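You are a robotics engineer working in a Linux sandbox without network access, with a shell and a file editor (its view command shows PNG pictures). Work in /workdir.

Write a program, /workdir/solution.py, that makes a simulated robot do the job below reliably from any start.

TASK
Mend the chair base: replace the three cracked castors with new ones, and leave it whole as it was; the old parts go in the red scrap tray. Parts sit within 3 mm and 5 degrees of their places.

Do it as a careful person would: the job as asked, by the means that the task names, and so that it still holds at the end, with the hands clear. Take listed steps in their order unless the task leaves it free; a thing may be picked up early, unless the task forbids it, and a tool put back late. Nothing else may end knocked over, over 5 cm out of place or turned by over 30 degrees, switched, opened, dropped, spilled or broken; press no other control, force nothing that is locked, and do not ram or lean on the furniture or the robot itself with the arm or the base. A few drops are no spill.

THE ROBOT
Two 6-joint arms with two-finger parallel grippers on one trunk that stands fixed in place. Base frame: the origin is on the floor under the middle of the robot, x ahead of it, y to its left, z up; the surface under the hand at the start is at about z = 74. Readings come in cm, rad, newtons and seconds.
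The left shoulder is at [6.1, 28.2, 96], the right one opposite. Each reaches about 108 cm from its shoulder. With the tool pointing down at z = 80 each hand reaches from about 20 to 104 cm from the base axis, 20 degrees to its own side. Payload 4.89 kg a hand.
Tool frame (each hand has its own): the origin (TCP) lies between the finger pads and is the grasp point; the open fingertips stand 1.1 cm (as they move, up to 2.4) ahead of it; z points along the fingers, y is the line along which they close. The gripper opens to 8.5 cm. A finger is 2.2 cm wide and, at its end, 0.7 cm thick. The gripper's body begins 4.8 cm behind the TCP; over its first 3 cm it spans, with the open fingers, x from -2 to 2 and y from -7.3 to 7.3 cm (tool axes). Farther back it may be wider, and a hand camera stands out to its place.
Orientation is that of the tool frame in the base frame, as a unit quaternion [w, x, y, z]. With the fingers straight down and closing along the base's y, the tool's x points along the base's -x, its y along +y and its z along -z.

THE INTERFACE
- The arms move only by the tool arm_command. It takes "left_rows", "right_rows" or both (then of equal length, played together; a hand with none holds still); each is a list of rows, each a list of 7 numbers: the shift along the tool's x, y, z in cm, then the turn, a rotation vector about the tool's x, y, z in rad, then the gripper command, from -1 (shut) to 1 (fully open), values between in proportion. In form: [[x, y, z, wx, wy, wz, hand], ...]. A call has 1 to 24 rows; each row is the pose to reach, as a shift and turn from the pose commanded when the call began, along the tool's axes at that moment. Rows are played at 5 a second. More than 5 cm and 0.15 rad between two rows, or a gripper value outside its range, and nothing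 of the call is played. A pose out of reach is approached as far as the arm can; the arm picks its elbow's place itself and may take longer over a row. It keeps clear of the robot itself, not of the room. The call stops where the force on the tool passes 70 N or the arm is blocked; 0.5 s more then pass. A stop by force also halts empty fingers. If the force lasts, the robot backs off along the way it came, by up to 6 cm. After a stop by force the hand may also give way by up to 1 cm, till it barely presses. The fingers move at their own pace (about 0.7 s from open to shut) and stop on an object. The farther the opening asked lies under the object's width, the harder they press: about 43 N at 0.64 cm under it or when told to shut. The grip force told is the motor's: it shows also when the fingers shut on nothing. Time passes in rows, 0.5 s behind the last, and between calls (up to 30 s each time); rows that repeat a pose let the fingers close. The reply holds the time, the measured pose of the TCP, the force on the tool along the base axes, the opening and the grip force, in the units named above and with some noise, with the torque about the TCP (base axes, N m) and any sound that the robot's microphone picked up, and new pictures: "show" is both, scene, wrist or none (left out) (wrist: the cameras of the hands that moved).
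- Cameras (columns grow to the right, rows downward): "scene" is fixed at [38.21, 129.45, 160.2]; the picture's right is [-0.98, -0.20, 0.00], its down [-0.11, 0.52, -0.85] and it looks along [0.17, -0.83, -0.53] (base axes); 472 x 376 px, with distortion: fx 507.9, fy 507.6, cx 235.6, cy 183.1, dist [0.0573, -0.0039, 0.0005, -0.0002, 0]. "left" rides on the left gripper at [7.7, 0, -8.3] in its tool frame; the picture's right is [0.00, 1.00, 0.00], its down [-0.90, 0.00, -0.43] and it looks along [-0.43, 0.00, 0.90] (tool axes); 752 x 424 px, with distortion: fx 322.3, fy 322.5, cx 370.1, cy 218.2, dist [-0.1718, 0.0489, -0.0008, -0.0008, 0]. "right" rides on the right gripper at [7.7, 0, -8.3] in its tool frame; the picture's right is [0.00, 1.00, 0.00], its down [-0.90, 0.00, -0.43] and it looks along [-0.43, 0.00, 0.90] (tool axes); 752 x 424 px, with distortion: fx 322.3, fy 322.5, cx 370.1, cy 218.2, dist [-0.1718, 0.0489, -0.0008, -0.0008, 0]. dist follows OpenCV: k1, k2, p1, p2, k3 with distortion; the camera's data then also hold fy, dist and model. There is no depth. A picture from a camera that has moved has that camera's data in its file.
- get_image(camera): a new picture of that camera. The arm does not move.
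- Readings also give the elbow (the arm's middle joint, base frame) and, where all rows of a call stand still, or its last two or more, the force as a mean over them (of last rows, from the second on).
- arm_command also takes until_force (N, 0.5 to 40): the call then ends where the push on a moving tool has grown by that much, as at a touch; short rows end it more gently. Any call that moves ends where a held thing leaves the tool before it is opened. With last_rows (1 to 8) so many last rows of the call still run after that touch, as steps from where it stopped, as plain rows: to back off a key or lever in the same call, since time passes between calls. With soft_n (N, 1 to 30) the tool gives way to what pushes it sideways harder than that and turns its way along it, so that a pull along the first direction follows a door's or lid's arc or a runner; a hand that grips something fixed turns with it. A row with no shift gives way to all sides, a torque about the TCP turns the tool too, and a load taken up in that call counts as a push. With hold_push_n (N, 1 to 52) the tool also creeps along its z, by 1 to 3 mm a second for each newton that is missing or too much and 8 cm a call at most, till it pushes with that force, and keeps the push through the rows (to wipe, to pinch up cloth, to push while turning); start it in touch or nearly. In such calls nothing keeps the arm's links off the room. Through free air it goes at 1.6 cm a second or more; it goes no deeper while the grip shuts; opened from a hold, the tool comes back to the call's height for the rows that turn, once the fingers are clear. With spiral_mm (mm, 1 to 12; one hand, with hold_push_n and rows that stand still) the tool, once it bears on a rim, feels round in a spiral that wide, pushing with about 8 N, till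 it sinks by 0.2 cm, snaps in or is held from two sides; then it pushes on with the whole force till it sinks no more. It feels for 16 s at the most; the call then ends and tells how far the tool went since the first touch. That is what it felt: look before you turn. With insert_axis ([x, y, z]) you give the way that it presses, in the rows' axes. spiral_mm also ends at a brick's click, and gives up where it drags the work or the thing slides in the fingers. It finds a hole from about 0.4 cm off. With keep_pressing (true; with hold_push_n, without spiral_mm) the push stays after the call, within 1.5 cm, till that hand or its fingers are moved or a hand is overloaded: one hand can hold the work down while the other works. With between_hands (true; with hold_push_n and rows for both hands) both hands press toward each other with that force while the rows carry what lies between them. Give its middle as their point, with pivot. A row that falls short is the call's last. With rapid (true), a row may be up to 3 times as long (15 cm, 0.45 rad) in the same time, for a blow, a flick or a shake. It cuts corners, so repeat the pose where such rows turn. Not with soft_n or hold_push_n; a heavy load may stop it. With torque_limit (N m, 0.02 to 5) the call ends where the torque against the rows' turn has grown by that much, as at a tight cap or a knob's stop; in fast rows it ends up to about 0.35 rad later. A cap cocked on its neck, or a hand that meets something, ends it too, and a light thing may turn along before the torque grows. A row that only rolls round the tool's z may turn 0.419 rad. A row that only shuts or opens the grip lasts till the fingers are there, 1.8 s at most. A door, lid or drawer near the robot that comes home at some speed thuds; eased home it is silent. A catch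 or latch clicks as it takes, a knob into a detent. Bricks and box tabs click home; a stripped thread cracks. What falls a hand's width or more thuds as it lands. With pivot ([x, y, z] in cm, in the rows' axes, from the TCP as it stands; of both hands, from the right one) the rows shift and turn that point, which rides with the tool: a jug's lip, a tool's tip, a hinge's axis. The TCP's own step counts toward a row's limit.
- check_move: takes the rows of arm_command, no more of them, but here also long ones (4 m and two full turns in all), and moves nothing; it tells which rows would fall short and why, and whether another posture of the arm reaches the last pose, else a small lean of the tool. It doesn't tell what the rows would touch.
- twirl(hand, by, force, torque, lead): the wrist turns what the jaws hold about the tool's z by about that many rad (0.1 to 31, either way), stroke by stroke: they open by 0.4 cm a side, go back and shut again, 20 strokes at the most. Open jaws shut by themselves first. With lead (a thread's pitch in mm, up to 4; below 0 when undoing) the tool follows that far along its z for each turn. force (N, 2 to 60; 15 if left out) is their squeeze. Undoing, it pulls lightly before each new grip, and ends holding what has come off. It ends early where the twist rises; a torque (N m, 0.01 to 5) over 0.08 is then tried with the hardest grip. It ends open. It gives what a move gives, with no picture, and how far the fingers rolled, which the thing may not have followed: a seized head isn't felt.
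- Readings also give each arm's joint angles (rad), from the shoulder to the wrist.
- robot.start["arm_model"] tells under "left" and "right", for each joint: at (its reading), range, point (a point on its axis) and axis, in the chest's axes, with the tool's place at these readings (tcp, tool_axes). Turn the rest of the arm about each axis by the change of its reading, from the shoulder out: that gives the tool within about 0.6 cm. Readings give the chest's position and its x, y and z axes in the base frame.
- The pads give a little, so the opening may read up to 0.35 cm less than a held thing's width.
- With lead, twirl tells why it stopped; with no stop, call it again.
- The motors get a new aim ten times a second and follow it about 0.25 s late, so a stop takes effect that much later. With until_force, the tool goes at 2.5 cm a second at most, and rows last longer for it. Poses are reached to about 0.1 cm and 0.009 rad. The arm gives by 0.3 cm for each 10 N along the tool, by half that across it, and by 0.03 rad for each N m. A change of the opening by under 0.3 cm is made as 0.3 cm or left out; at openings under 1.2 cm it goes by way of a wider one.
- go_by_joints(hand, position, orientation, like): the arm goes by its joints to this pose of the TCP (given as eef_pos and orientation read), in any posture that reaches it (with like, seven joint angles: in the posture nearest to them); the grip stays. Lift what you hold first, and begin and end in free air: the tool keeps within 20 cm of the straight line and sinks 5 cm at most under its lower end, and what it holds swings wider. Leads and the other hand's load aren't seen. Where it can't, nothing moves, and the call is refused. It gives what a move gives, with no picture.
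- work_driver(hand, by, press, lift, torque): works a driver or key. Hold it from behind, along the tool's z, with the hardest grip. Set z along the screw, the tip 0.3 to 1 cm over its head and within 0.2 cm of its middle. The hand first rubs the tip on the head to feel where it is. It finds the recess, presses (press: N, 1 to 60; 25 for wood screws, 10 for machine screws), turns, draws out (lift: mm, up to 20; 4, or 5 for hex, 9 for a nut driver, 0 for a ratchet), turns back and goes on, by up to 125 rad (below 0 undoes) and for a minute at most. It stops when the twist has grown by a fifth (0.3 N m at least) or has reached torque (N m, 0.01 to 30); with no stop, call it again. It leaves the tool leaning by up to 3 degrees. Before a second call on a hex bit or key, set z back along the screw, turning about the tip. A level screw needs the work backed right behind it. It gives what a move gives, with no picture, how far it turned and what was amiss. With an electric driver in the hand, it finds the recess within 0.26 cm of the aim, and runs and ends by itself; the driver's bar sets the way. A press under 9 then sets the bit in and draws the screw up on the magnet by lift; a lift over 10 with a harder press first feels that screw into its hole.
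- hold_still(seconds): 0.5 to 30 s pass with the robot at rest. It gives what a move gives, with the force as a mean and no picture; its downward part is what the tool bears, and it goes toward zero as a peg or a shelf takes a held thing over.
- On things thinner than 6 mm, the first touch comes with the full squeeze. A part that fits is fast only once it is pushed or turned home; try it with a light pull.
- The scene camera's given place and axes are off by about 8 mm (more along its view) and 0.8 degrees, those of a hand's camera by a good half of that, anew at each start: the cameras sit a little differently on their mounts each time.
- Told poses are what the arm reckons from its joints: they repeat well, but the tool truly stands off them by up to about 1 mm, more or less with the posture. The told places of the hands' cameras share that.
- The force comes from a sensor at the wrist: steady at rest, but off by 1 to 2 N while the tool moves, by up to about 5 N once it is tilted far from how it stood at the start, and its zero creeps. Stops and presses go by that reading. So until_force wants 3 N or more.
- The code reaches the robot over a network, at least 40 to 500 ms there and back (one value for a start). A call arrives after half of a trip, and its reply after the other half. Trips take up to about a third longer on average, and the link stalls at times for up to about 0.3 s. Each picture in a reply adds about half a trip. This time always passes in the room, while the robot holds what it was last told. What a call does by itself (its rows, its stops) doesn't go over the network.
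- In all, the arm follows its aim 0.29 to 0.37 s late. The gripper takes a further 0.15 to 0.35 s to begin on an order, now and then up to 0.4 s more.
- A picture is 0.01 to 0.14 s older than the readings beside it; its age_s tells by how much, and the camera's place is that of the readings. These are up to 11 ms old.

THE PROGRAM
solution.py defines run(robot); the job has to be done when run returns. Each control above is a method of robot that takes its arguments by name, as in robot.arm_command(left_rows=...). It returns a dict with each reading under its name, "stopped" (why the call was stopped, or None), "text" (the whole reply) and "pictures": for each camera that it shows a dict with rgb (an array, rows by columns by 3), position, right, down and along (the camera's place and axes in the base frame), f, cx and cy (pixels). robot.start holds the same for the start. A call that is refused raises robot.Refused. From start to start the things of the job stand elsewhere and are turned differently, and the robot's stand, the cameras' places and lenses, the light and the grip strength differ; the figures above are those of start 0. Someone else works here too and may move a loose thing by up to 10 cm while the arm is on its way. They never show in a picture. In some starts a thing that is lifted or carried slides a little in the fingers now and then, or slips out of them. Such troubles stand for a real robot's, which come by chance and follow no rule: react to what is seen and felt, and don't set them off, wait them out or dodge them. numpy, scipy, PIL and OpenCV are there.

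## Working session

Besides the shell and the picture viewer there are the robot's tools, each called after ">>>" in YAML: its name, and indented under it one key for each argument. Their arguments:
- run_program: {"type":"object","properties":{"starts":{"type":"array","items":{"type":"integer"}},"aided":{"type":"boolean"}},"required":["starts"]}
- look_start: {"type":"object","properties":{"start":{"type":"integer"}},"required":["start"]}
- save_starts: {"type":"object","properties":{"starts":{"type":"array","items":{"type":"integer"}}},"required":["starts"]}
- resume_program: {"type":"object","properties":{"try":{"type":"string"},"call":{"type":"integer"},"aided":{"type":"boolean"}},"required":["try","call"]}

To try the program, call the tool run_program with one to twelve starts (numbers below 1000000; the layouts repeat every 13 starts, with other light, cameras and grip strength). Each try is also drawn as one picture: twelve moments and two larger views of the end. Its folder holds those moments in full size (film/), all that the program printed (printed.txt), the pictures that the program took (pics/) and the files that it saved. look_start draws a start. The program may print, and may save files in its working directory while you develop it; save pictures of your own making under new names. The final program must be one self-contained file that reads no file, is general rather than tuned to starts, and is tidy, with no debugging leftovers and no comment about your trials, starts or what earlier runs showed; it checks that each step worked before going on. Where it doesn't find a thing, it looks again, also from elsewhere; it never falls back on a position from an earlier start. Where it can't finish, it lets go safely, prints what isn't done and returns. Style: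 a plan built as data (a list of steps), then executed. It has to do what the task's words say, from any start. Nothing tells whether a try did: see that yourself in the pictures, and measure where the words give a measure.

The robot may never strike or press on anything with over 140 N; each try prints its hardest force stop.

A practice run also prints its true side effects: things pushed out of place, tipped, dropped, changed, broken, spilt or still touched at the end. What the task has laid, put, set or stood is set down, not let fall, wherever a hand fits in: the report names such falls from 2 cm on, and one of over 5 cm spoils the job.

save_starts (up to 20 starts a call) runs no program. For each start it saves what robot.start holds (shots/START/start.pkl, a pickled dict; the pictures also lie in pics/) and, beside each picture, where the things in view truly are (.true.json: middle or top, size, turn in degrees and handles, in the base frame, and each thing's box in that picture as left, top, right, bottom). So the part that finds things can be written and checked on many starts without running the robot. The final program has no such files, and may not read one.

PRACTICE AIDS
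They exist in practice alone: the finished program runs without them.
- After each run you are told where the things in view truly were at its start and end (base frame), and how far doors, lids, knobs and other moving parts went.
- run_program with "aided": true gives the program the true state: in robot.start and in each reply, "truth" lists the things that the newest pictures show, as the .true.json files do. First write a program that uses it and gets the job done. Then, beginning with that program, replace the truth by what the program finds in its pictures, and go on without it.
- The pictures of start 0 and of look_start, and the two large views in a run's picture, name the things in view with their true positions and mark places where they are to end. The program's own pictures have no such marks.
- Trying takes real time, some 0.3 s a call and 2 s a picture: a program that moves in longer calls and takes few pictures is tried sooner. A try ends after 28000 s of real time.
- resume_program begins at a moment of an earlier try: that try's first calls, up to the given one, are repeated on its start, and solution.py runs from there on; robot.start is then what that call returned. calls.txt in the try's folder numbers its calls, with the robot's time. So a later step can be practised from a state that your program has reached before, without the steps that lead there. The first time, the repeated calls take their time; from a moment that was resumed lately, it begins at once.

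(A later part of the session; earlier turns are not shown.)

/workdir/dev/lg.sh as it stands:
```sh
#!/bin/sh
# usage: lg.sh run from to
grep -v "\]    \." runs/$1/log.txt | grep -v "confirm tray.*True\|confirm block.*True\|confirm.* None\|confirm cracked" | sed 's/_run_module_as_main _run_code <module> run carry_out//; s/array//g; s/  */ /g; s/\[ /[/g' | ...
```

>>> run_program:
  starts: [69,70,71,72,73,74,75,76,77,78,79,80]

```text
start 69: the program ran to its end; ended at 872 s after 339 calls; force stops 0; side effects: none; picture: runs/020_start69/film.png
truly, at the start (base frame, cm): blue castor middle [66.8, 44.5, 76.3], turned -34.0 degrees; blue castor middle [60.8, 26.0, 76.3], turned 31.0 degrees; blue castor middle [80.1, -3.9, 84.3], turned -90.0 degrees; blue castor middle [80.1, 23.9, 84.3], turned -90.0 degrees; blue castor middle [52.0, 45.8, 76.3], turned 35.0 degrees; cracked castor middle [37.4, 10.0, 84.3], turned -90.0 degrees; cracked castor middle [53.7, -12.4, 84.3], turned -90.0 degrees; cracked castor middle [53.7, 32.4, 84.3], turned -90.0 degrees; scrap tray top [47.0, -28.5, 74.4], turned -90.0 degrees; castor block middle [40.8, 40.0, 75.4], turned -90.0 degrees; chair base leaflet middle [88.0, 49.6, 87.3], turned -89.0 degrees; red scrap tray middle [47.0, -28.5, 76.7], turned -90.0 degrees
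truly, at the end (base frame, cm): blue castor middle [53.7, -12.4, 84.3], turned -90.0 degrees; blue castor middle [53.7, 32.5, 84.3], turned -89.0 degrees; blue castor middle [80.1, -3.9, 84.3], turned -90.0 degrees; blue castor middle [80.1, 23.9, 84.3], turned -90.0 degrees; blue castor middle [37.4, 10.0, 84.3], turned -91.0 degrees; cracked castor middle [53.7, -31.8, 76.0], turned 30.0 degrees; cracked castor middle [44.8, -25.2, 76.0], turned 0.0 degrees; cracked castor middle [40.5, -31.8, 76.0], turned -30.0 degrees; scrap tray top [47.0, -28.5, 74.4], turned -90.0 degrees
stand a new castor in leg 2: the castor no longer lies as it did (1)
The chair base is mended. (2)

start 70: the program ran to its end; ended at 829 s after 336 calls; force stops 0; side effects: none; picture: runs/020_start70/film.png
truly, at the start (base frame, cm): blue castor middle [58.7, 41.0, 76.3], turned -33.0 degrees; blue castor middle [45.2, 58.4, 76.3], turned -23.0 degrees; blue castor middle [85.1, -3.9, 84.3], turned -90.0 degrees; blue castor middle [85.1, 23.9, 84.3], turned -90.0 degrees; blue castor middle [57.1, 51.7, 76.3], turned -11.0 degrees; cracked castor middle [42.4, 10.0, 84.3], turned -90.0 degrees; cracked castor middle [58.7, -12.4, 84.3], turned -90.0 degrees; cracked castor middle [58.7, 32.4, 84.3], turned -90.0 degrees; scrap tray top [52.0, -28.5, 74.4], turned -90.0 degrees; castor block middle [45.8, 40.0, 75.4], turned -90.0 degrees; red scrap tray middle [52.0, -28.5, 76.7], turned -90.0 degrees
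truly, at the end (base frame, cm): blue castor middle [58.7, 32.4, 84.3], turned -91.0 degrees; blue castor middle [58.7, -12.5, 84.3], turned -91.0 degrees; blue castor middle [85.1, -3.9, 84.3], turned -90.0 degrees; blue castor middle [85.1, 23.9, 84.3], turned -90.0 degrees; blue castor middle [42.4, 10.0, 84.3], turned -90.0 degrees; cracked castor middle [58.5, -31.8, 76.0], turned 30.0 degrees; cracked castor middle [49.8, -25.0, 76.0], turned 121.0 degrees; cracked castor middle [44.8, -30.5, 76.0], turned 90.0 degrees; scrap tray top [52.0, -28.5, 74.4], turned -90.0 degrees
scrap the cracked castor of leg 2: the castor slipped out of the fingers (1)
stand a new castor in leg 4: the castor no longer lies as it did (2)
The chair base is mended. (3)

start 71: the program ran to its end; ended at 803 s after 342 calls; force stops 0; side effects: none; picture: runs/020_start71/film.png
truly, at the start (base frame, cm): blue castor middle [66.6, 23.6, 76.3], turned -18.0 degrees; blue castor middle [40.2, 18.6, 76.3], turned -14.0 degrees; blue castor middle [85.1, -3.8, 84.3], turned -90.0 degrees; blue castor middle [85.1, 23.9, 84.3], turned -90.0 degrees; blue castor middle [39.9, 32.2, 76.3], turned -89.0 degrees; cracked castor middle [42.4, 10.0, 84.3], turned -90.0 degrees; cracked castor middle [58.7, -12.4, 84.3], turned -90.0 degrees; cracked castor middle [58.7, 32.5, 84.3], turned -90.0 degrees; scrap tray top [52.0, -28.5, 74.4], turned -90.0 degrees; castor block middle [45.8, 40.0, 75.4], turned -90.0 degrees; red scrap tray middle [52.0, -28.5, 76.7], turned -90.0 degrees; chair base leaflet middle [92.3, 49.3, 87.3], turned -91.0 degrees
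truly, at the end (base frame, cm): blue castor middle [58.7, 32.5, 84.3], turned -91.0 degrees; blue castor middle [58.7, -12.4, 84.3], turned -91.0 degrees; blue castor middle [85.1, -3.8, 84.3], turned -90.0 degrees; blue castor middle [85.1, 23.9, 84.3], turned -90.0 degrees; blue castor middle [42.4, 10.0, 84.3], turned -90.0 degrees; cracked castor middle [58.5, -31.8, 76.0], turned 31.0 degrees; cracked castor middle [49.8, -25.3, 76.0], turned 0.0 degrees; cracked castor middle [45.5, -31.8, 76.0], turned -29.0 degrees; scrap tray top [52.0, -28.5, 74.4], turned -90.0 degrees
stand a new castor in leg 4: the castor no longer lies as it did (1)
The chair base is mended. (2)

start 72: the program ran to its end; ended at 3873 s after 1408 calls; force stops 0; side effects: none; picture: runs/020_start72/film.png
truly, at the start (base frame, cm): blue castor middle [51.9, 50.4, 76.3], turned -13.0 degrees; blue castor middle [58.8, 5.2, 76.3], turned 54.0 degrees; blue castor middle [95.1, -13.9, 84.3], turned -90.0 degrees; blue castor middle [95.1, 13.9, 84.3], turned -90.0 degrees; blue castor middle [76.2, 14.6, 76.3], turned -176.0 degrees; cracked castor middle [52.4, 0.0, 84.3], turned -90.0 degrees; cracked castor middle [68.7, -22.4, 84.3], turned -90.0 degrees; cracked castor middle [68.7, 22.4, 84.3], turned -90.0 degrees; scrap tray top [62.0, -38.5, 74.4], turned -90.0 degrees; castor block middle [58.8, 23.9, 75.4], turned -100.0 degrees; red scrap tray middle [62.0, -38.5, 76.7], turned -90.0 degrees
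truly, at the end (base frame, cm): blue castor middle [70.1, 61.8, 75.2], turned 90.0 degrees; blue castor middle [68.7, -22.4, 84.3], turned -90.0 degrees; blue castor middle [95.1, -13.9, 84.3], turned -90.0 degrees; blue castor middle [95.1, 13.9, 84.3], turned -90.0 degrees; blue castor middle [52.4, 0.0, 84.3], turned -90.0 degrees; cracked castor middle [68.7, -34.9, 76.0], turned 150.0 degrees; cracked castor middle [64.4, -41.8, 76.0], turned 180.0 degrees; cracked castor middle [55.2, -35.1, 76.0], turned -150.0 degrees; scrap tray top [62.0, -38.5, 74.4], turned -90.0 degrees
stand a new castor in leg 4: the left arm was held up on its way (1)
stand a new castor in leg 4: the castor slipped out of the fingers (2)
stand a new castor in leg 4: the castor no longer lies as it did (3)
stand a new castor in leg 2: no new castor is in sight (4)
NOT DONE: stand a new castor in leg 2
NOT DONE: press the castor of leg 2 home (19)

start 73: the program ran to its end; ended at 655 s after 290 calls; force stops 0; side effects: none; picture: runs/020_start73/film.png
truly, at the start (base frame, cm): blue castor middle [75.5, 17.3, 76.3], turned 168.0 degrees; blue castor middle [74.2, 32.4, 76.3], turned -68.0 degrees; blue castor middle [90.1, -13.9, 84.3], turned -90.0 degrees; blue castor middle [90.1, 13.9, 84.3], turned -90.0 degrees; blue castor middle [47.9, 9.1, 76.3], turned -123.0 degrees; cracked castor middle [47.4, 0.0, 84.3], turned -90.0 degrees; cracked castor middle [63.7, -22.4, 84.3], turned -90.0 degrees; cracked castor middle [63.7, 22.4, 84.3], turned -90.0 degrees; scrap tray top [72.9, -30.6, 74.4], turned -34.0 degrees; castor block middle [50.8, 30.0, 75.4], turned -90.0 degrees; red scrap tray middle [72.9, -30.6, 76.7], turned -34.0 degrees
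truly, at the end (base frame, cm): blue castor middle [63.7, 22.4, 84.3], turned -90.0 degrees; blue castor middle [63.7, -22.5, 84.3], turned -91.0 degrees; blue castor middle [90.1, -13.9, 84.3], turned -90.0 degrees; blue castor middle [90.1, 13.9, 84.3], turned -90.0 degrees; blue castor middle [47.4, 0.0, 84.3], turned -90.0 degrees; cracked castor middle [73.8, -23.3, 76.0], turned -154.0 degrees; cracked castor middle [74.5, -34.4, 76.0], turned -125.0 degrees; cracked castor middle [66.4, -34.4, 76.0], turned -95.0 degrees; scrap tray top [72.9, -30.6, 74.4], turned -34.0 degrees
The chair base is mended. (1)

start 74: the program ran to its end; ended at 783 s after 307 calls; force stops 0; side effects: none; picture: runs/020_start74/film.png
truly, at the start (base frame, cm): blue castor middle [44.7, 45.1, 76.3], turned 153.0 degrees; blue castor middle [51.8, 30.1, 76.3], turned 42.0 degrees; blue castor middle [80.1, -18.9, 84.3], turned -90.0 degrees; blue castor middle [80.1, 8.9, 84.3], turned -90.0 degrees; blue castor middle [43.5, 5.9, 76.3], turned -180.0 degrees; cracked castor middle [37.4, -5.0, 84.3], turned -90.0 degrees; cracked castor middle [53.7, -27.4, 84.3], turned -90.0 degrees; cracked castor middle [53.7, 17.4, 84.3], turned -90.0 degrees; scrap tray top [47.0, -43.5, 74.4], turned -90.0 degrees; castor block middle [40.8, 25.0, 75.4], turned -90.0 degrees; chair base leaflet middle [80.0, 34.8, 87.3], turned -91.0 degrees; red scrap tray middle [47.0, -43.5, 76.7], turned -90.0 degrees
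truly, at the end (base frame, cm): blue castor middle [37.4, -5.0, 84.3], turned -91.0 degrees; blue castor middle [53.7, -27.4, 84.3], turned -90.0 degrees; blue castor middle [80.1, -18.9, 84.3], turned -90.0 degrees; blue castor middle [80.1, 8.9, 84.3], turned -90.0 degrees; blue castor middle [53.7, 17.4, 84.3], turned -90.0 degrees; cracked castor middle [53.3, -41.6, 76.0], turned 153.0 degrees; cracked castor middle [43.6, -48.8, 76.0], turned -177.0 degrees; cracked castor middle [38.4, -42.3, 77.3], turned 4.0 degrees; scrap tray top [46.9, -45.1, 74.4], turned -87.0 degrees
scrap the cracked castor of leg 2: the castor slipped out of the fingers (1)
The chair base is mended. (2)

start 75: the program ran to its end; ended at 819 s after 354 calls; force stops 0; side effects: none; picture: runs/020_start75/film.png
truly, at the start (base frame, cm): blue castor middle [86.5, 32.2, 76.3], turned -71.0 degrees; blue castor middle [62.5, 44.2, 76.3], turned 57.0 degrees; blue castor middle [95.1, -8.9, 84.3], turned -90.0 degrees; blue castor middle [95.1, 18.9, 84.3], turned -90.0 degrees; blue castor middle [77.1, 21.0, 76.3], turned 22.0 degrees; cracked castor middle [52.4, 5.0, 84.3], turned -90.0 degrees; cracked castor middle [68.7, -17.4, 84.3], turned -90.0 degrees; cracked castor middle [68.7, 27.4, 84.3], turned -90.0 degrees; scrap tray top [62.0, -33.5, 74.4], turned -90.0 degrees; castor block middle [55.4, 36.4, 75.4], turned -93.0 degrees; red scrap tray middle [62.0, -33.5, 76.7], turned -90.0 degrees; chair base leaflet middle [102.9, 44.0, 87.3], turned -90.0 degrees
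truly, at the end (base frame, cm): blue castor middle [68.7, -17.4, 84.3], turned -90.0 degrees; blue castor middle [68.7, 27.4, 84.3], turned -91.0 degrees; blue castor middle [95.1, -8.9, 84.3], turned -90.0 degrees; blue castor middle [95.1, 18.9, 84.3], turned -90.0 degrees; blue castor middle [52.4, 5.0, 84.3], turned -90.0 degrees; cracked castor middle [68.6, -30.3, 76.0], turned 150.0 degrees; cracked castor middle [58.5, -37.0, 76.0], turned 180.0 degrees; cracked castor middle [55.3, -30.8, 76.0], turned -30.0 degrees; scrap tray top [62.0, -33.5, 74.4], turned -90.0 degrees
stand a new castor in leg 3: the castor no longer lies as it did (1)
press the castor of leg 3 home: the left arm was held up on its way (2)
The chair base is mended. (3)

start 76: the program ran to its end; ended at 851 s after 355 calls; force stops 0; side effects: none; picture: runs/020_start76/film.png
truly, at the start (base frame, cm): blue castor middle [47.2, 55.1, 76.3], turned -158.0 degrees; blue castor middle [65.9, 18.1, 76.3], turned -22.0 degrees; blue castor middle [85.1, -8.9, 84.3], turned -90.0 degrees; blue castor middle [85.1, 18.9, 84.3], turned -90.0 degrees; blue castor middle [57.5, 36.7, 76.3], turned -144.0 degrees; cracked castor middle [42.4, 5.0, 84.3], turned -90.0 degrees; cracked castor middle [58.7, -17.4, 84.3], turned -90.0 degrees; cracked castor middle [58.7, 27.4, 84.3], turned -90.0 degrees; scrap tray top [64.5, -22.2, 74.4], turned 136.0 degrees; castor block middle [45.8, 35.0, 75.4], turned -90.0 degrees; red scrap tray middle [64.5, -22.2, 76.7], turned 136.0 degrees
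truly, at the end (base frame, cm): blue castor middle [42.4, 5.0, 84.3], turned -91.0 degrees; blue castor middle [58.7, 27.5, 84.3], turned -90.0 degrees; blue castor middle [85.1, -8.9, 84.3], turned -90.0 degrees; blue castor middle [85.1, 18.9, 84.3], turned -90.0 degrees; blue castor middle [58.7, -17.5, 84.3], turned -91.0 degrees; cracked castor middle [66.7, -15.0, 76.0], turned -164.0 degrees; cracked castor middle [68.6, -23.1, 76.0], turned -134.0 degrees; cracked castor middle [61.7, -29.1, 76.0], turned -104.0 degrees; scrap tray top [64.6, -22.3, 74.4], turned 136.0 degrees
stand a new castor in leg 3: the castor does not sit in the hand as it should (1)
stand a new castor in leg 3: the castor slipped out of the fingers (2)
The chair base is mended. (3)

start 77: the program ran to its end; ended at 878 s after 315 calls; force stops 0; side effects: none; picture: runs/020_start77/film.png
truly, at the start (base frame, cm): blue castor middle [58.5, 43.0, 76.3], turned 166.0 degrees; blue castor middle [51.8, 6.4, 76.3], turned 58.0 degrees; blue castor middle [85.1, -13.9, 84.3], turned -90.0 degrees; blue castor middle [85.1, 13.9, 84.3], turned -90.0 degrees; blue castor middle [57.2, 31.3, 76.3], turned 79.0 degrees; cracked castor middle [42.4, 0.0, 84.3], turned -90.0 degrees; cracked castor middle [58.7, -22.4, 84.3], turned -90.0 degrees; cracked castor middle [58.7, 22.4, 84.3], turned -90.0 degrees; scrap tray top [52.0, -38.5, 74.4], turned -90.0 degrees; red scrap tray middle [52.0, -38.5, 76.7], turned -90.0 degrees; castor block middle [45.8, 30.0, 75.4], turned -90.0 degrees
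truly, at the end (base frame, cm): blue castor middle [58.7, -22.5, 84.3], turned -91.0 degrees; blue castor middle [58.7, 22.4, 84.3], turned -90.0 degrees; blue castor middle [85.1, -13.9, 84.3], turned -90.0 degrees; blue castor middle [85.1, 13.9, 84.3], turned -90.0 degrees; blue castor middle [42.4, 0.0, 84.3], turned -90.0 degrees; cracked castor middle [58.6, -35.0, 76.0], turned 151.0 degrees; cracked castor middle [49.7, -42.0, 76.0], turned -180.0 degrees; cracked castor middle [45.2, -35.1, 76.0], turned -150.0 degrees; scrap tray top [52.0, -38.5, 74.4], turned -90.0 degrees
The chair base is mended. (1)

start 78: the program ran to its end; ended at 1073 s after 413 calls; force stops 0; side effects: none; picture: runs/020_start78/film.png
truly, at the start (base frame, cm): blue castor middle [69.1, 48.9, 76.3], turned -36.0 degrees; blue castor middle [49.5, 16.0, 76.3], turned 172.0 degrees; blue castor middle [90.1, -8.8, 84.3], turned -90.0 degrees; blue castor middle [90.1, 18.9, 84.3], turned -90.0 degrees; blue castor middle [52.3, -5.6, 76.3], turned -162.0 degrees; cracked castor middle [47.4, 5.0, 84.3], turned -90.0 degrees; cracked castor middle [63.7, -17.4, 84.3], turned -90.0 degrees; cracked castor middle [63.7, 27.5, 84.3], turned -90.0 degrees; scrap tray top [57.0, -33.5, 74.4], turned -90.0 degrees; castor block middle [50.8, 35.0, 75.4], turned -90.0 degrees; chair base leaflet middle [94.8, 44.4, 87.3], turned -93.0 degrees; red scrap tray middle [57.0, -33.5, 76.7], turned -90.0 degrees
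truly, at the end (base frame, cm): blue castor middle [63.7, 27.4, 84.3], turned -91.0 degrees; blue castor middle [63.7, -17.5, 84.3], turned -91.0 degrees; blue castor middle [90.1, -8.8, 84.3], turned -90.0 degrees; blue castor middle [90.1, 18.9, 84.3], turned -90.0 degrees; blue castor middle [47.4, 5.0, 84.3], turned -91.0 degrees; cracked castor middle [63.7, -30.4, 76.0], turned 150.0 degrees; cracked castor middle [53.5, -37.0, 76.0], turned 180.0 degrees; cracked castor middle [50.4, -30.9, 76.0], turned -30.0 degrees; scrap tray top [57.0, -33.5, 74.4], turned -90.0 degrees
stand a new castor in leg 3: the castor slipped out of the fingers (1)
stand a new castor in leg 3: the castor slipped out of the fingers (2)
stand a new castor in leg 3: the castor does not sit in the hand as it should (3)
The chair base is mended. (4)

start 79: the program ran to its end; ended at 765 s after 290 calls; force stops 0; side effects: none; picture: runs/020_start79/film.png
truly, at the start (base frame, cm): blue castor middle [53.3, 32.1, 76.3], turned -26.0 degrees; blue castor middle [43.9, 27.7, 78.1], turned 97.0 degrees; blue castor middle [85.1, -13.9, 84.3], turned -90.0 degrees; blue castor middle [85.1, 13.9, 84.3], turned -90.0 degrees; blue castor middle [72.6, 18.4, 76.3], turned -144.0 degrees; cracked castor middle [42.4, 0.0, 84.3], turned -90.0 degrees; cracked castor middle [58.7, -22.4, 84.3], turned -90.0 degrees; cracked castor middle [58.7, 22.4, 84.3], turned -90.0 degrees; scrap tray top [57.8, -32.3, 74.4], turned -56.0 degrees; chair base leaflet middle [92.9, 39.0, 87.3], turned -90.0 degrees; castor block middle [42.4, 32.3, 75.4], turned -96.0 degrees; red scrap tray middle [57.8, -32.3, 76.7], turned -56.0 degrees
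truly, at the end (base frame, cm): blue castor middle [42.4, 0.0, 84.3], turned -89.0 degrees; blue castor middle [58.7, -22.5, 84.3], turned -90.0 degrees; blue castor middle [85.1, -13.9, 84.3], turned -90.0 degrees; blue castor middle [85.1, 13.9, 84.3], turned -90.0 degrees; blue castor middle [58.7, 22.5, 84.3], turned -90.0 degrees; cracked castor middle [63.7, -29.1, 76.0], turned -177.0 degrees; cracked castor middle [57.8, -36.4, 76.0], turned -147.0 degrees; cracked castor middle [50.4, -33.4, 76.0], turned -117.0 degrees; scrap tray top [57.8, -32.3, 74.4], turned -56.0 degrees
The chair base is mended. (1)

start 80: the program ran to its end; ended at 824 s after 332 calls; force stops 0; side effects: none; picture: runs/020_start80/film.png
truly, at the start (base frame, cm): blue castor middle [42.6, 4.3, 76.3], turned -14.0 degrees; blue castor middle [70.4, 9.5, 76.3], turned 29.0 degrees; blue castor middle [85.1, -18.9, 84.3], turned -90.0 degrees; blue castor middle [85.1, 8.9, 84.3], turned -90.0 degrees; blue castor middle [52.2, 2.7, 76.3], turned 59.0 degrees; cracked castor middle [42.4, -5.0, 84.3], turned -90.0 degrees; cracked castor middle [58.7, -27.4, 84.3], turned -90.0 degrees; cracked castor middle [58.7, 17.4, 84.3], turned -90.0 degrees; scrap tray top [64.0, -36.5, 74.4], turned -145.0 degrees; castor block middle [45.8, 25.0, 75.4], turned -90.0 degrees; red scrap tray middle [64.0, -36.5, 76.7], turned -145.0 degrees
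truly, at the end (base frame, cm): blue castor middle [58.7, -27.4, 84.3], turned -89.0 degrees; blue castor middle [42.4, -5.0, 84.3], turned -90.0 degrees; blue castor middle [85.1, -18.9, 84.3], turned -90.0 degrees; blue castor middle [85.1, 8.9, 84.3], turned -90.0 degrees; blue castor middle [58.7, 17.4, 84.3], turned -91.0 degrees; cracked castor middle [57.4, -33.9, 76.0], turned -115.0 degrees; cracked castor middle [68.3, -36.6, 76.0], turned -55.0 degrees; cracked castor middle [65.2, -44.0, 76.0], turned -25.0 degrees; scrap tray top [64.0, -36.5, 74.4], turned -145.0 degrees
stand a new castor in leg 2: the castor no longer lies as it did (1)
The chair base is mended. (2)
```

```bash
cd /workdir; dev/lg.sh 020_start72 95 620 230 | head -90
```

```text
[c99 p19 346s] confirm new [50.49 50.54 76.32] True [-0. -0. 0. 0. 0. 0.] 
[c107 p19 392s] SETBACK the left arm was held up on its way < attempt stand aim carry travel go
[c107 p19 392s] PRINT stand a new castor in leg 4: the left arm was held up on its way
[c107 p19 392s] == recover
[c110 p19 400s] SETBACK the castor slipped out of the fingers < attempt recover look_again shots_from travel go follow _cmd command
[c110 p19 400s] == stand
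[c111 p19 402s] SETBACK the castor slipped out of the fingers < attempt stand lay_aside set_down carry travel go follow _cmd command
[c111 p19 402s] PRINT stand a new castor in leg 4: the castor slipped out of the fingers
[c111 p19 402s] == recover
[c122 p23 425s] FOUND new [68.87 62.4 75.7 ] False 
[c122 p23 429s] FOUND new [68.87 62.4 75.7 ] False 
[c122 p23 429s] UPDATE missing ['new'] [('new', ([77.72, 14.91, 76.32])), ('new', ([60.36, 4.92, 76.32])), ('cracked', ([55.84, -36.27, 76.87])), ('cracked', ([68.01, -36.07, 76.87])), ('cracked', ([64.42, -43.11, 76.87]))] ['new'
[c122 p23 429s] == stand
[c143 p33 472s] confirm new [77.73 14.9 76.32] True [0.01 -0.01 0. 0. 0. 0. ] 
[c143 p33 473s] confirm new [60.36 4.92 76.32] True [0. 0. 0. 0. 0. 0.] 
[c143 p33 477s] FOUND new [69.03 62.49 75.36] False 
[c143 p33 481s] FOUND new [69.03 62.49 75.36] False 
[c143 p33 484s] FOUND new [69.03 62.5 75.36] False 
[c143 p33 484s] UPDATE missing ['new'] [('new', ([77.73, 14.9 , 76.32])), ('new', ([60.36, 4.92, 76.32])), ('cracked', ([55.78, -36.3 , 76.87])), ('cracked', ([67.98, -36.11, 76.87])), ('cracked', ([64.36, -43.2 , 76.87]))] ['new'
[c172 p45 550s] confirm new [77.72 14.94 76.32] True [-0.01 0.05 0. 0. 0. 0. ] 
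[c172 p45 550s] confirm new [60.39 4.93 76.32] True [0.03 0.02 0. 0. 0. 0. ] 
[c172 p45 558s] FOUND new [68.97 62.37 75.62] False 
[c172 p45 562s] FOUND new [68.97 62.37 75.62] False 
[c172 p45 562s] UPDATE missing ['new'] [('new', ([77.72, 14.94, 76.32])), ('new', ([60.39, 4.93, 76.32])), ('cracked', ([55.79, -36.27, 76.87])), ('cracked', ([68. , -36.1 , 76.87])), ('cracked', ([64.37, -43.16, 76.87]))] ['new',
[c172 p45 563s] PICK left new [77.72 14.94 76.32] toolz [-0.14 0.94 -0.31] goal [67.01 -24.47 85.77] -90
[c175 p46 576s] confirm new [77.72 14.94 76.32] False [0. 0. 0. 0. 0. 0.] 
[c175 p46 576s] SETBACK the castor no longer lies as it did < attempt stand fetch pick_up take_hold
[c175 p46 576s] PRINT stand a new castor in leg 4: the castor no longer lies as it did
[c175 p46 576s] == recover
[c186 p50 596s] FOUND new [84.93 19.05 76.32] True 
[c186 p50 597s] UPDATE missing ['new'] [('new', ([60.39, 4.93, 76.32])), ('cracked', ([55.79, -36.27, 76.87])), ('cracked', ([68. , -36.1 , 76.87])), ('cracked', ([64.37, -43.16, 76.87])), ('new', ([84.93, 19.05, 76.32]))] ['new',
[c186 p50 597s] == stand
[c207 p60 637s] confirm new [60.35 4.91 76.32] True [-0.04 -0.03 0. 0. 0. 0. ] 
[c207 p60 638s] confirm new [84.89 19. 76.32] True [-0.04 -0.05 0. 0. 0. 0. ] 
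[c207 p60 641s] FOUND new [69.01 62.48 75.38] False 
[c207 p60 644s] FOUND new [69. 62.47 75.39] False 
[c207 p60 647s] FOUND new [69.01 62.48 75.37] False 
[c207 p60 647s] UPDATE missing ['new'] [('new', ([60.35, 4.91, 76.32])), ('cracked', ([55.78, -36.3 , 76.87])), ('cracked', ([67.97, -36.11, 76.87])), ('cracked', ([64.35, -43.2 , 76.87])), ('new', ([84.89, 19. , 76.32]))] ['new',
[c236 p72 708s] confirm new [60.38 4.92 76.32] True [0.03 0.01 0. 0. 0. 0. ] 
[c236 p72 710s] confirm new [84.9 19.04 76.32] True [0.01 0.04 0. 0. 0. 0. ] 
[c236 p72 716s] FOUND new [68.97 62.37 75.6 ] False 
[c236 p72 721s] FOUND new [68.97 62.37 75.6 ] False 
[c236 p72 721s] UPDATE missing ['new'] [('new', ([60.38, 4.92, 76.32])), ('cracked', ([55.79, -36.27, 76.87])), ('cracked', ([67.99, -36.09, 76.87])), ('cracked', ([64.36, -43.14, 76.87])), ('new', ([84.9 , 19.04, 76.32]))] ['new'
[c236 p72 721s] == shift_closer
[c236 p72 722s] PICK left new [60.38 4.92 76.32] toolz [-0. -1. -0.] goal [54.5 51.5 76.32] -90
[c238 p73 734s] confirm new [60.43 4.97 76.32] True [0.05 0.04 0. 0. 0. 0. ] 
[c250 p74 775s] confirm new [54.44 51.5 76.32] True [-0.06 0. 0. 0. 0. 0. ] 
[c259 p78 793s] FOUND new [54.44 51.54 76.32] True 
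[c259 p78 796s] FOUND new [68.87 62.4 75.64] False 
[c259 p78 799s] FOUND new [68.87 62.4 75.65] False 
[c259 p78 800s] UPDATE missing ['new'] [('cracked', ([55.79, -36.27, 76.87])), ('cracked', ([67.99, -36.09, 76.87])), ('cracked', ([64.36, -43.14, 76.87])), ('new', ([84.9 , 19.04, 76.32])), ('new', ([54.44, 51.54, 76.32]))] ['new
[c259 p78 800s] PICK left new [54.44 51.54 76.32] toolz [-0.38 -0.77 -0.52] goal [68.73 -21.46 85.77] 30
[c263 p79 811s] confirm new [54.55 51.58 76.32] True [0.12 0.03 0. 0. 0. 0. ] 
[c272 p80 863s] grasp new w 4.88 change [0. 0.04 -0.09 0.2 0.27 0.13] 
[c291 p80 901s] FEEL short 0.12 off [0.1 -0.02]
[c295 p80 909s] WALL True 0
[c297 p80 913s] == press
[c297 p80 913s] == stand
[c320 p80 964s] FAST True
[c322 p80 968s] == stand
[c343 p90 1010s] confirm new [84.9 19.02 76.32] True [0. -0.02 0. 0. 0. 0. ] 
[c343 p90 1013s] FOUND new [68.97 62.4 75.49] False 
[c343 p90 1016s] FOUND new [68.96 62.4 75.49] False 
[c343 p90 1018s] FOUND new [68.96 62.4 75.5 ] False 
[c343 p90 1018s] UPDATE missing ['new'] [('cracked', ([55.78, -36.28, 76.87])), ('cracked', ([67.99, -36.1 , 76.87])), ('cracked', ([64.36, -43.16, 76.87])), ('new', ([84.9 , 19.02, 76.32]))] ['new', None, None, 'new', 'new']
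[c370 p101 1084s] confirm new [84.9 19.05 76.32] True [0. 0.03 0. 0. 0. 0. ] 
[c370 p101 1090s] FOUND new [68.95 62.35 75.6 ] False 
[c370 p101 1095s] FOUND new [68.95 62.35 75.6 ] False 
[c370 p101 1095s] UPDATE missing ['new'] [('cracked', ([55.79, -36.26, 76.87])), ('cracked', ([68.01, -36.09, 76.87])), ('cracked', ([64.36, -43.13, 76.87])), ('new', ([84.9 , 19.05, 76.32]))] ['new', None, None, 'new', 'new']
[c370 p101 1095s] == shift_closer
[c370 p101 1096s] PICK left new [84.9 19.05 76.32] toolz [-0. 1. 0.] goal [55. 51.5 76.32] -30
[c375 p102 1115s] confirm new [84.9 19.12 76.32] True [-0. 0.07 0. 0. 0. 0. ] 
[c386 p103 1156s] confirm new [54.95 51.48 76.32] True [-0.05 -0.02 0. 0. 0. 0. ] 
[c396 p107 1174s] FOUND new [55.01 51.47 76.32] True 
[c396 p107 1177s] FOUND new [68.88 62.41 75.63] False 
[c396 p107 1180s] FOUND new [68.88 62.41 75.63] False 
[c396 p107 1180s] UPDATE missing ['new'] [('cracked', ([55.79, -36.26, 76.87])), ('cracked', ([68.01, -36.09, 76.87])), ('cracked', ([64.36, -43.13, 76.87])), ('new', ([55.01, 51.47, 76.32]))] ['new', None, None, 'new', 'new']
[c396 p107 1180s] PICK left new [55.01 51.47 76.32] toolz [-0.38 0.77 -0.52] goal [48.85 -0.69 85.77] -160
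[c399 p108 1188s] confirm new [54.91 51.44 76.32] True [-0.09 -0.03 0. 0. 0. 0. ] 
[c407 p109 1235s] grasp new w 4.91 change [0.04 0.02 -0.02 0.41 -0.14 -0.26] 
[c425 p109 1272s] FEEL short 0.14 off [0.11 0.02]
[c429 p109 1280s] WALL True 0
[c431 p109 1284s] == press
[c431 p109 1284s] == stand
[c457 p109 1346s] FAST True
[c459 p109 1349s] == stand
[c480 p119 1392s] FOUND new [68.99 62.44 75.46] False 
[c480 p119 1394s] FOUND new [68.99 62.44 75.47] False 
[c480 p119 1397s] FOUND new [68.99 62.44 75.47] False 
[c480 p119 1397s] UPDATE missing ['new'] [('cracked', ([55.8 , -36.29, 76.87])), ('cracked', ([67.99, -36.09, 76.87])), ('cracked', ([64.36, -43.18, 76.87]))] ['new', None, 'new', 'new', 'new']
```

View /workdir/runs/020_start72/film.png

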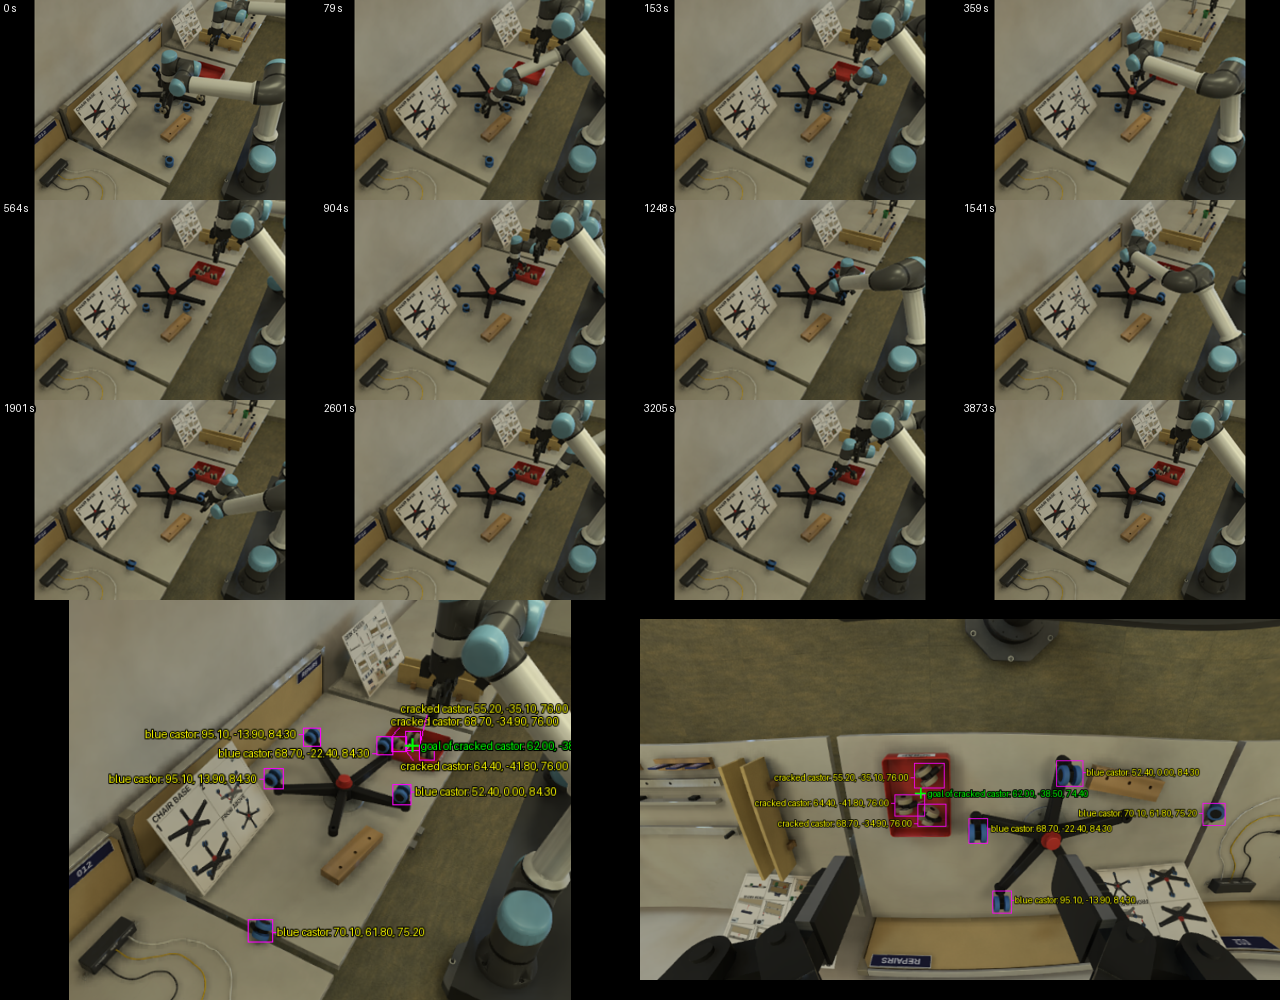

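```bash
cd /workdir && awk '{n=substr($1,3)+0; if (n>=93 && n<=113) print}' runs/020_start72/log.txt | sed 's/  */ /g' | cut -c1-250; echo; grep -n SETBACK runs/020_start7[0-9]/log.txt | grep -v start72 | sed 's/_run_module_as_main _run_code <module> run carry_out//' | cut -c1-200; cat dev/slips.py
```

```text
[c93 p17 333s] . r 7 [ 64.41 -46.13 84.57] F [-0.7 -1. 2.6] w 6.2 
[c94 p18 334s] confirm cracked [ 64.42 -43.11 76.87] True [-0.07 0.31 0. 0. 0. 0. ] 
[c94 p18 334s] == stand
[c94 p18 335s] PICK left new [50.49 50.55 76.32] toolz [-0.38 0.77 -0.52] goal [ 66. -24.2 85.77] -120
[c95 p18 339s] . r 22 [ 37.85 -28.66 139.97] F [-0.2 0.5 0.4] w 6.2 
[c96 p18 343s] . l 24 [45.33 50.54 90.19] F [1.2 0.7 0.1] w 6.24 
[c97 p18 344s] . l 3 [46.54 53.28 84.01] F [1.2 0.9 0.1] w 6.24 
[c98 p18 345s] . l 1 [46.58 53.29 82.01] F [ 1.8 1.1 -0.6] w 6.24 
[c99 p19 346s] confirm new [50.49 50.54 76.32] True [-0. -0. 0. 0. 0. 0.] 
[c100 p19 349s] . l 7 [50.22 50.72 76.7 ] F [ 0.8 0.8 -0.2] w 6.24 
[c101 p19 350s] . l 2 [50.3 50.77 76.68] F [ 0.6 0.6 -0.2] w 6.24 
[c102 p19 351s] . l 2 [50.22 50.73 76.7 ] F [ 0.8 0.8 -0.3] w 6.24 
[c103 p19 354s] . l 2 [50.22 50.72 76.71] F [ 0.9 1. -0.2] w 4.91 
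[c104 p19 356s] . l 2 [50.21 50.71 77.52] F [ 1.1 1. -1.4] w 4.91 
[c105 p19 363s] . l 8 [61.44 50.73 86.98] F [ 0.8 1.4 -0.6] w 4.88 
[c106 p19 375s] . l 24 [62.74 26.78 87.94] F [ 0.6 1.1 -0.7] w 4.88 stopped in row 16 (left hand): the force on the tool changed by as much as was asked; the commanded pose now lies on the row's line, as far along as the tool got
[c107 p19 392s] . l 24 [53.96 50.75 80.76] F [0. 1.1 4.4] w 4.88 stopped in row 24 (left hand): the force on the tool changed by as much as was asked; the commanded pose now lies on the row's line, as far along as the tool got
[c107 p19 392s] SETBACK the left arm was held up on its way < _run_module_as_main _run_code <module> run carry_out attempt stand aim carry travel go
[c107 p19 392s] PRINT stand a new castor in leg 4: the left arm was held up on its way
[c107 p19 392s] == recover
[c108 p19 393s] . l 2 [54.06 50.71 81.35] F [ 0.8 0.9 -1.2] w 4.88 
[c109 p19 398s] . l 4 [61.51 50.68 83.97] F [ 0.8 0.5 -0.9] w 4.88 
[c110 p19 400s] . l 24 [61.52 49.97 86.99] F [ 0.8 0.7 -1. ] w 2.07 stopped in row 9 (left hand): the held thing left the tool; the commanded pose is now the measured one
[c110 p19 400s] SETBACK the castor slipped out of the fingers < _run_module_as_main _run_code <module> run carry_out attempt recover look_again shots_from travel go follow _cmd command
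[c110 p19 400s] == stand
[c111 p19 402s] . l 2 [61.51 49.98 87.77] F [ 0.1 0.8 -0.7] w 0.0 
[c111 p19 402s] SETBACK the castor slipped out of the fingers < _run_module_as_main _run_code <module> run carry_out attempt stand lay_aside set_down carry travel go follow _cmd command
[c111 p19 402s] PRINT stand a new castor in leg 4: the castor slipped out of the fingers
[c111 p19 402s] == recover
[c112 p19 403s] . l 2 [61.51 49.98 87.76] F [ 0.1 0.5 -0.6] w 6.2 
[c113 p19 404s] . l 8 [58.19 51.77 93.68] F [ 1.2 0.2 -0.4] w 6.2 

runs/020_start70/log.txt:49:[c41 p12 179s] SETBACK the castor slipped out of the fingers <  attempt scrap set_down carry travel go follow _cmd command
runs/020_start70/log.txt:144:[c124 p24 391s] SETBACK the castor no longer lies as it did <  attempt stand fetch pick_up take_hold
runs/020_start71/log.txt:115:[c97 p19 343s] SETBACK the castor no longer lies as it did <  attempt stand fetch pick_up take_hold
runs/020_start74/log.txt:48:[c39 p12 179s] SETBACK the castor slipped out of the fingers <  attempt scrap set_down carry travel go follow _cmd command
runs/020_start75/log.txt:187:[c163 p21 495s] SETBACK the castor no longer lies as it did <  attempt stand fetch pick_up take_hold
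runs/020_start75/log.txt:248:[c216 p26 613s] SETBACK the left arm was held up on its way <  attempt press take_hold travel go
runs/020_start76/log.txt:190:[c168 p22 518s] SETBACK the castor does not sit in the hand as it should <  attempt stand aim measure_grasp
runs/020_start76/log.txt:215:[c192 p26 612s] SETBACK the castor slipped out of the fingers <  attempt stand lay_aside set_down carry travel go follow _cmd command
runs/020_start78/log.txt:199:[c174 p21 534s] SETBACK the castor slipped out of the fingers <  attempt stand aim carry travel go follow _cmd command
runs/020_start78/log.txt:223:[c194 p26 584s] SETBACK the castor slipped out of the fingers <  attempt stand aim carry travel go follow _cmd command
runs/020_start78/log.txt:247:[c216 p32 636s] SETBACK the castor does not sit in the hand as it should <  attempt stand aim measure_grasp
import glob,re,sys
for f in sorted(g for a in sys.argv[1:] for g in glob.glob(f'/workdir/runs/{a}*/log.txt')):
    L=open(f).read().split('\n')
    for i,l in enumerate(L):
        if 'SETBACK the castor slipped' in l:
            pick=[x for x in L[:i] if 'PICK' in x][-1]; pos=[x for x in L[:i] if ']    .' in x][-1]
            kind=pick.split('PICK')[1].split()[1]
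            found=[x for x in L[i:] if 'FOUND '+kind in x and 'True' in x][:1]
            v=lambda s:re.sub(r'\s+',' ',re.findall(r'\[[-\d. ]+\]',s)[0])
            print(f.split('/')[-2][9:],'F' if any('FORCED' in x for x in L[i-5:i]) else 'REAL',kind[0],v(pick),'at',v(pos),'->',found and v(found[0]), found and found[0].split('tilt')[-1][-12:], found and 'after %d shots'%(int(found[0].split()[1][1:])-int(l.split()[1][1:])))
```

```bash
cd /workdir && f() { awk -v a=$2 -v b=$3 '{n=substr($1,3)+0; if (n>=a && n<=b) print}' runs/$1/log.txt | sed 's/  */ /g; s/_run_module_as_main _run_code <module> run carry_out//' | cut -c1-210; echo; }; f 020_start75 209 220; f 020_start76 158 193 | grep -v confirm; f 020_start78 208 218 | grep -v confirm; python3 dev/slips.py 019 020
```

```text
[c209 p26 602s] . l 4 [48.63 4.76 85.97] F [-3.9 0.1 5.2] w 5.02 
[c210 p26 604s] . l 4 [48.5 4.7 85.97] F [7.8 2.9 1.3] w 5.02 
[c211 p26 606s] . l 4 [48.52 4.71 85.96] F [3.7 1.9 4.2] w 5.02 
[c211 p26 606s] WALL True 0
[c212 p26 608s] . l 2 [48.53 4.71 85.97] F [2.5 1.7 0.7] w 6.17 
[c213 p26 609s] . l 8 [46.56 7.37 86.59] F [2.8 1.4 0.9] w 6.17 
[c213 p26 609s] == press
[c213 p26 609s] == stand
[c214 p26 611s] . l 6 [46.7 9.89 87.44] F [2.2 1.4 0.8] w 6.17 
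[c215 p26 611s] . l 2 [46.3 10.13 88.08] F [2.8 1.9 0.7] w 6.17 
[c216 p26 613s] . l 7 [46.66 7.36 86.72] F [2.4 2. 0.7] w 6.17 
[c216 p26 613s] SETBACK the left arm was held up on its way <  attempt press take_hold travel go
[c216 p26 613s] PRINT press the castor of leg 3 home: the left arm was held up on its way
[c216 p26 613s] == recover
[c217 p26 614s] . l 2 [46.66 7.36 86.73] F [2.4 1.7 0.7] w 6.17 
[c218 p26 615s] . l 6 [46.66 7.36 86.73] F [2.4 2. 0.7] w 6.17 
[c219 p26 617s] . l 6 [46.7 9.82 87.58] F [2.5 1.2 0.7] w 6.17 
[c220 p26 619s] . l 13 [ 46.71 9.94 111.98] F [2. 1.8 0.6] w 6.17 

[c158 p20 476s] . l 1 [53.25 56.74 82.04] F [-1. -0.3 0. ] w 6.21 
[c160 p21 479s] . l 7 [48.82 55.87 76.6 ] F [-0.7 -0.9 0.3] w 6.21 
[c161 p21 480s] . l 2 [48.83 55.89 76.7 ] F [-0.9 -0.6 0.1] w 6.21 
[c162 p21 482s] . l 2 [48.75 55.85 76.72] F [-0.4 -0.1 0.7] w 4.99 
[c163 p21 484s] . l 2 [48.79 55.87 77.45] F [-0.8 0.3 -1.6] w 4.99 
[c164 p21 488s] . l 4 [51.47 55.81 83.97] F [-1.2 -0.2 -1.9] w 4.93 
[c165 p21 504s] . l 24 [51.47 17.75 88.24] F [-0.8 -1.8 -2.9] w 4.93 
[c166 p21 512s] . l 9 [51.5 3.58 90.06] F [-0.8 -1.7 -2.6] w 4.93 
[c167 p21 516s] . l 5 [42.29 3.59 90.07] F [-0.4 -2.1 -3.2] w 4.93 
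[c168 p22 518s] SETBACK the castor does not sit in the hand as it should <  attempt stand aim measure_grasp
[c168 p22 518s] PRINT stand a new castor in leg 3: the castor does not sit in the hand as it should
[c168 p22 518s] == recover
[c169 p22 520s] . l 2 [42.32 3.58 90.82] F [-0.3 -2.6 -3.9] w 4.93 
[c170 p22 525s] . l 5 [51.5 3.61 90.86] F [-1.2 -2.3 -2.9] w 4.93 
[c171 p22 531s] . l 24 [51.44 9.64 92.61] F [-0.4 -0.4 -1. ] w 4.93 
[c172 p22 536s] . l 18 [51.55 14.17 93.87] F [-0.6 -0.3 -0.5] w 4.93 
[c173 p22 545s] . l 10 [32.28 14.17 93.76] F [-0.1 -0.1 -1. ] w 4.93 
[c175 p23 547s] . l 2 [32.3 14.17 94.58] F [ 0. -0.1 -0.7] w 4.93 
[c176 p23 556s] . l 10 [51.43 14.12 94.59] F [-0.7 -0.3 -0.4] w 4.93 
[c177 p23 560s] . l 15 [51.55 9.69 97.62] F [-0.8 0. -0.9] w 4.93 
[c178 p23 563s] . l 4 [45.37 9.75 97.65] F [ 0.4 -0.2 -0.6] w 4.93 
[c180 p24 566s] . l 2 [45.37 9.78 98.44] F [-0.4 -0.4 -0.9] w 4.93 
[c181 p24 569s] . l 4 [51.47 9.78 98.5 ] F [-1. -0.5 -0.9] w 4.93 
[c182 p24 576s] . l 24 [51.51 1.52 97.74] F [-0.1 -0.4 -0.7] w 4.93 
[c183 p24 577s] . l 2 [51.53 0.78 97.61] F [-0.8 -0.6 -1.3] w 4.93 
[c184 p24 584s] . l 8 [35.89 0.89 97.62] F [-0.3 -0.7 -0.7] w 4.93 
[c186 p25 586s] . l 2 [35.95 0.89 98.45] F [-0.7 -1.5 -1.4] w 4.93 
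[c187 p25 590s] . l 14 [39.05 7.03 98.14] F [-0.4 -0.6 -0.4] w 4.93 
[c188 p26 591s] UPDATE missing [] [('new', array([64.4 , 18.4 , 76.28])), ('cracked', array([ 62.86, -29.32, 76.83])), ('cracked', array([ 66.97, -16.11, 76.83])), ('cracked', array([ 69.49, -23.99, 76.83]))] [
[c188 p26 591s] == stand
[c189 p26 593s] . l 2 [39.01 7.08 98.92] F [-0.4 -0.4 -1.4] w 4.93 
[c190 p26 598s] . l 7 [51.45 7.01 98.94] F [-0.4 -0.6 -1.2] w 4.93 
[c191 p26 610s] . l 24 [59.4 28.97 89.8 ] F [ 0.1 -0.7 -0.6] w 4.93 
[c192 p26 612s] . l 15 [60.04 31.09 88.91] F [-0.3 -1.2 -0.1] w 1.44 thud stopped in row 3 (left hand): the held thing left the tool; the commanded pose is now the measured one
[c192 p26 612s] SETBACK the castor slipped out of the fingers <  attempt stand lay_aside set_down carry travel go follow _cmd command
[c192 p26 612s] PRINT stand a new castor in leg 3: the castor slipped out of the fingers
[c192 p26 612s] == recover
[c193 p26 613s] . l 2 [60.03 31.09 88.92] F [-0.2 -0.7 -0.1] w 6.27 

[c209 p31 613s] . r 7 [57.92 -4.83 76.77] F [ 0.1 0.3 -0.5] w 6.24 
[c210 p31 614s] . r 2 [57.97 -4.94 76.75] F [-0.2 0.7 0.1] w 6.24 
[c211 p31 617s] . r 2 [57.97 -4.95 76.76] F [-0.6 0.5 0. ] w 4.92 
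[c212 p31 618s] . r 2 [57.95 -4.94 77.6 ] F [-0.7 0.6 -1.1] w 4.92 
[c213 p31 622s] . r 4 [57.9 -4.94 83.88] F [-0.7 0.4 -1.3] w 4.92 
[c214 p31 628s] . r 24 [50.83 0.04 86.91] F [-0.7 1. -1.8] w 4.92 
[c215 p31 634s] . r 24 [43.63 5.07 89.89] F [-0.4 0.8 -0.1] w 4.92 
[c216 p32 636s] SETBACK the castor does not sit in the hand as it should <  attempt stand aim measure_grasp
[c216 p32 636s] PRINT stand a new castor in leg 3: the castor does not sit in the hand as it should
[c216 p32 636s] == recover
[c217 p32 638s] . r 2 [43.65 5.08 90.7 ] F [-0.5 0.6 -0.4] w 4.92 
[c218 p32 643s] . r 24 [50.45 -0.77 92.27] F [-0.9 1.3 -1.3] w 4.92 

58 REAL n [65.12 23.86 76.27] at [65.04 43.58 89.91] -> [62.96 48.45 76.39] 76.39] True  after 4 shots
70 REAL c [58.89 32.45 85.78] at [49.67 -9.79 89.89] -> [ 50.23 -11.23 76.42] 76.42] True  after 4 shots
72 REAL n [50.49 50.55 76.32] at [61.52 49.97 86.99] -> [84.93 19.05 76.32] 76.32] True  after 31 shots
72 REAL n [50.49 50.55 76.32] at [61.51 49.98 87.77] -> [84.93 19.05 76.32] 76.32] True  after 31 shots
74 REAL c [53.9 17.45 85.84] at [ 43.27 -29.73 90.3 ] -> [ 41. -31.54 76.43] 76.43] True  after 4 shots
76 REAL n [48.52 55.75 76.28] at [60.04 31.09 88.91] -> [72.89 34.35 76.34] 76.34] True  after 4 shots
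78 REAL n [67.8 49.5 76.29] at [58.26 8.91 89.73] -> [53.96 16.93 76.47] 76.47] True  after 4 shots
78 REAL n [53.77 -4.98 76.29] at [57.06 -4.99 83.97] -> [57.78 -4.88 76.29] 76.29] True  after 4 shots
```

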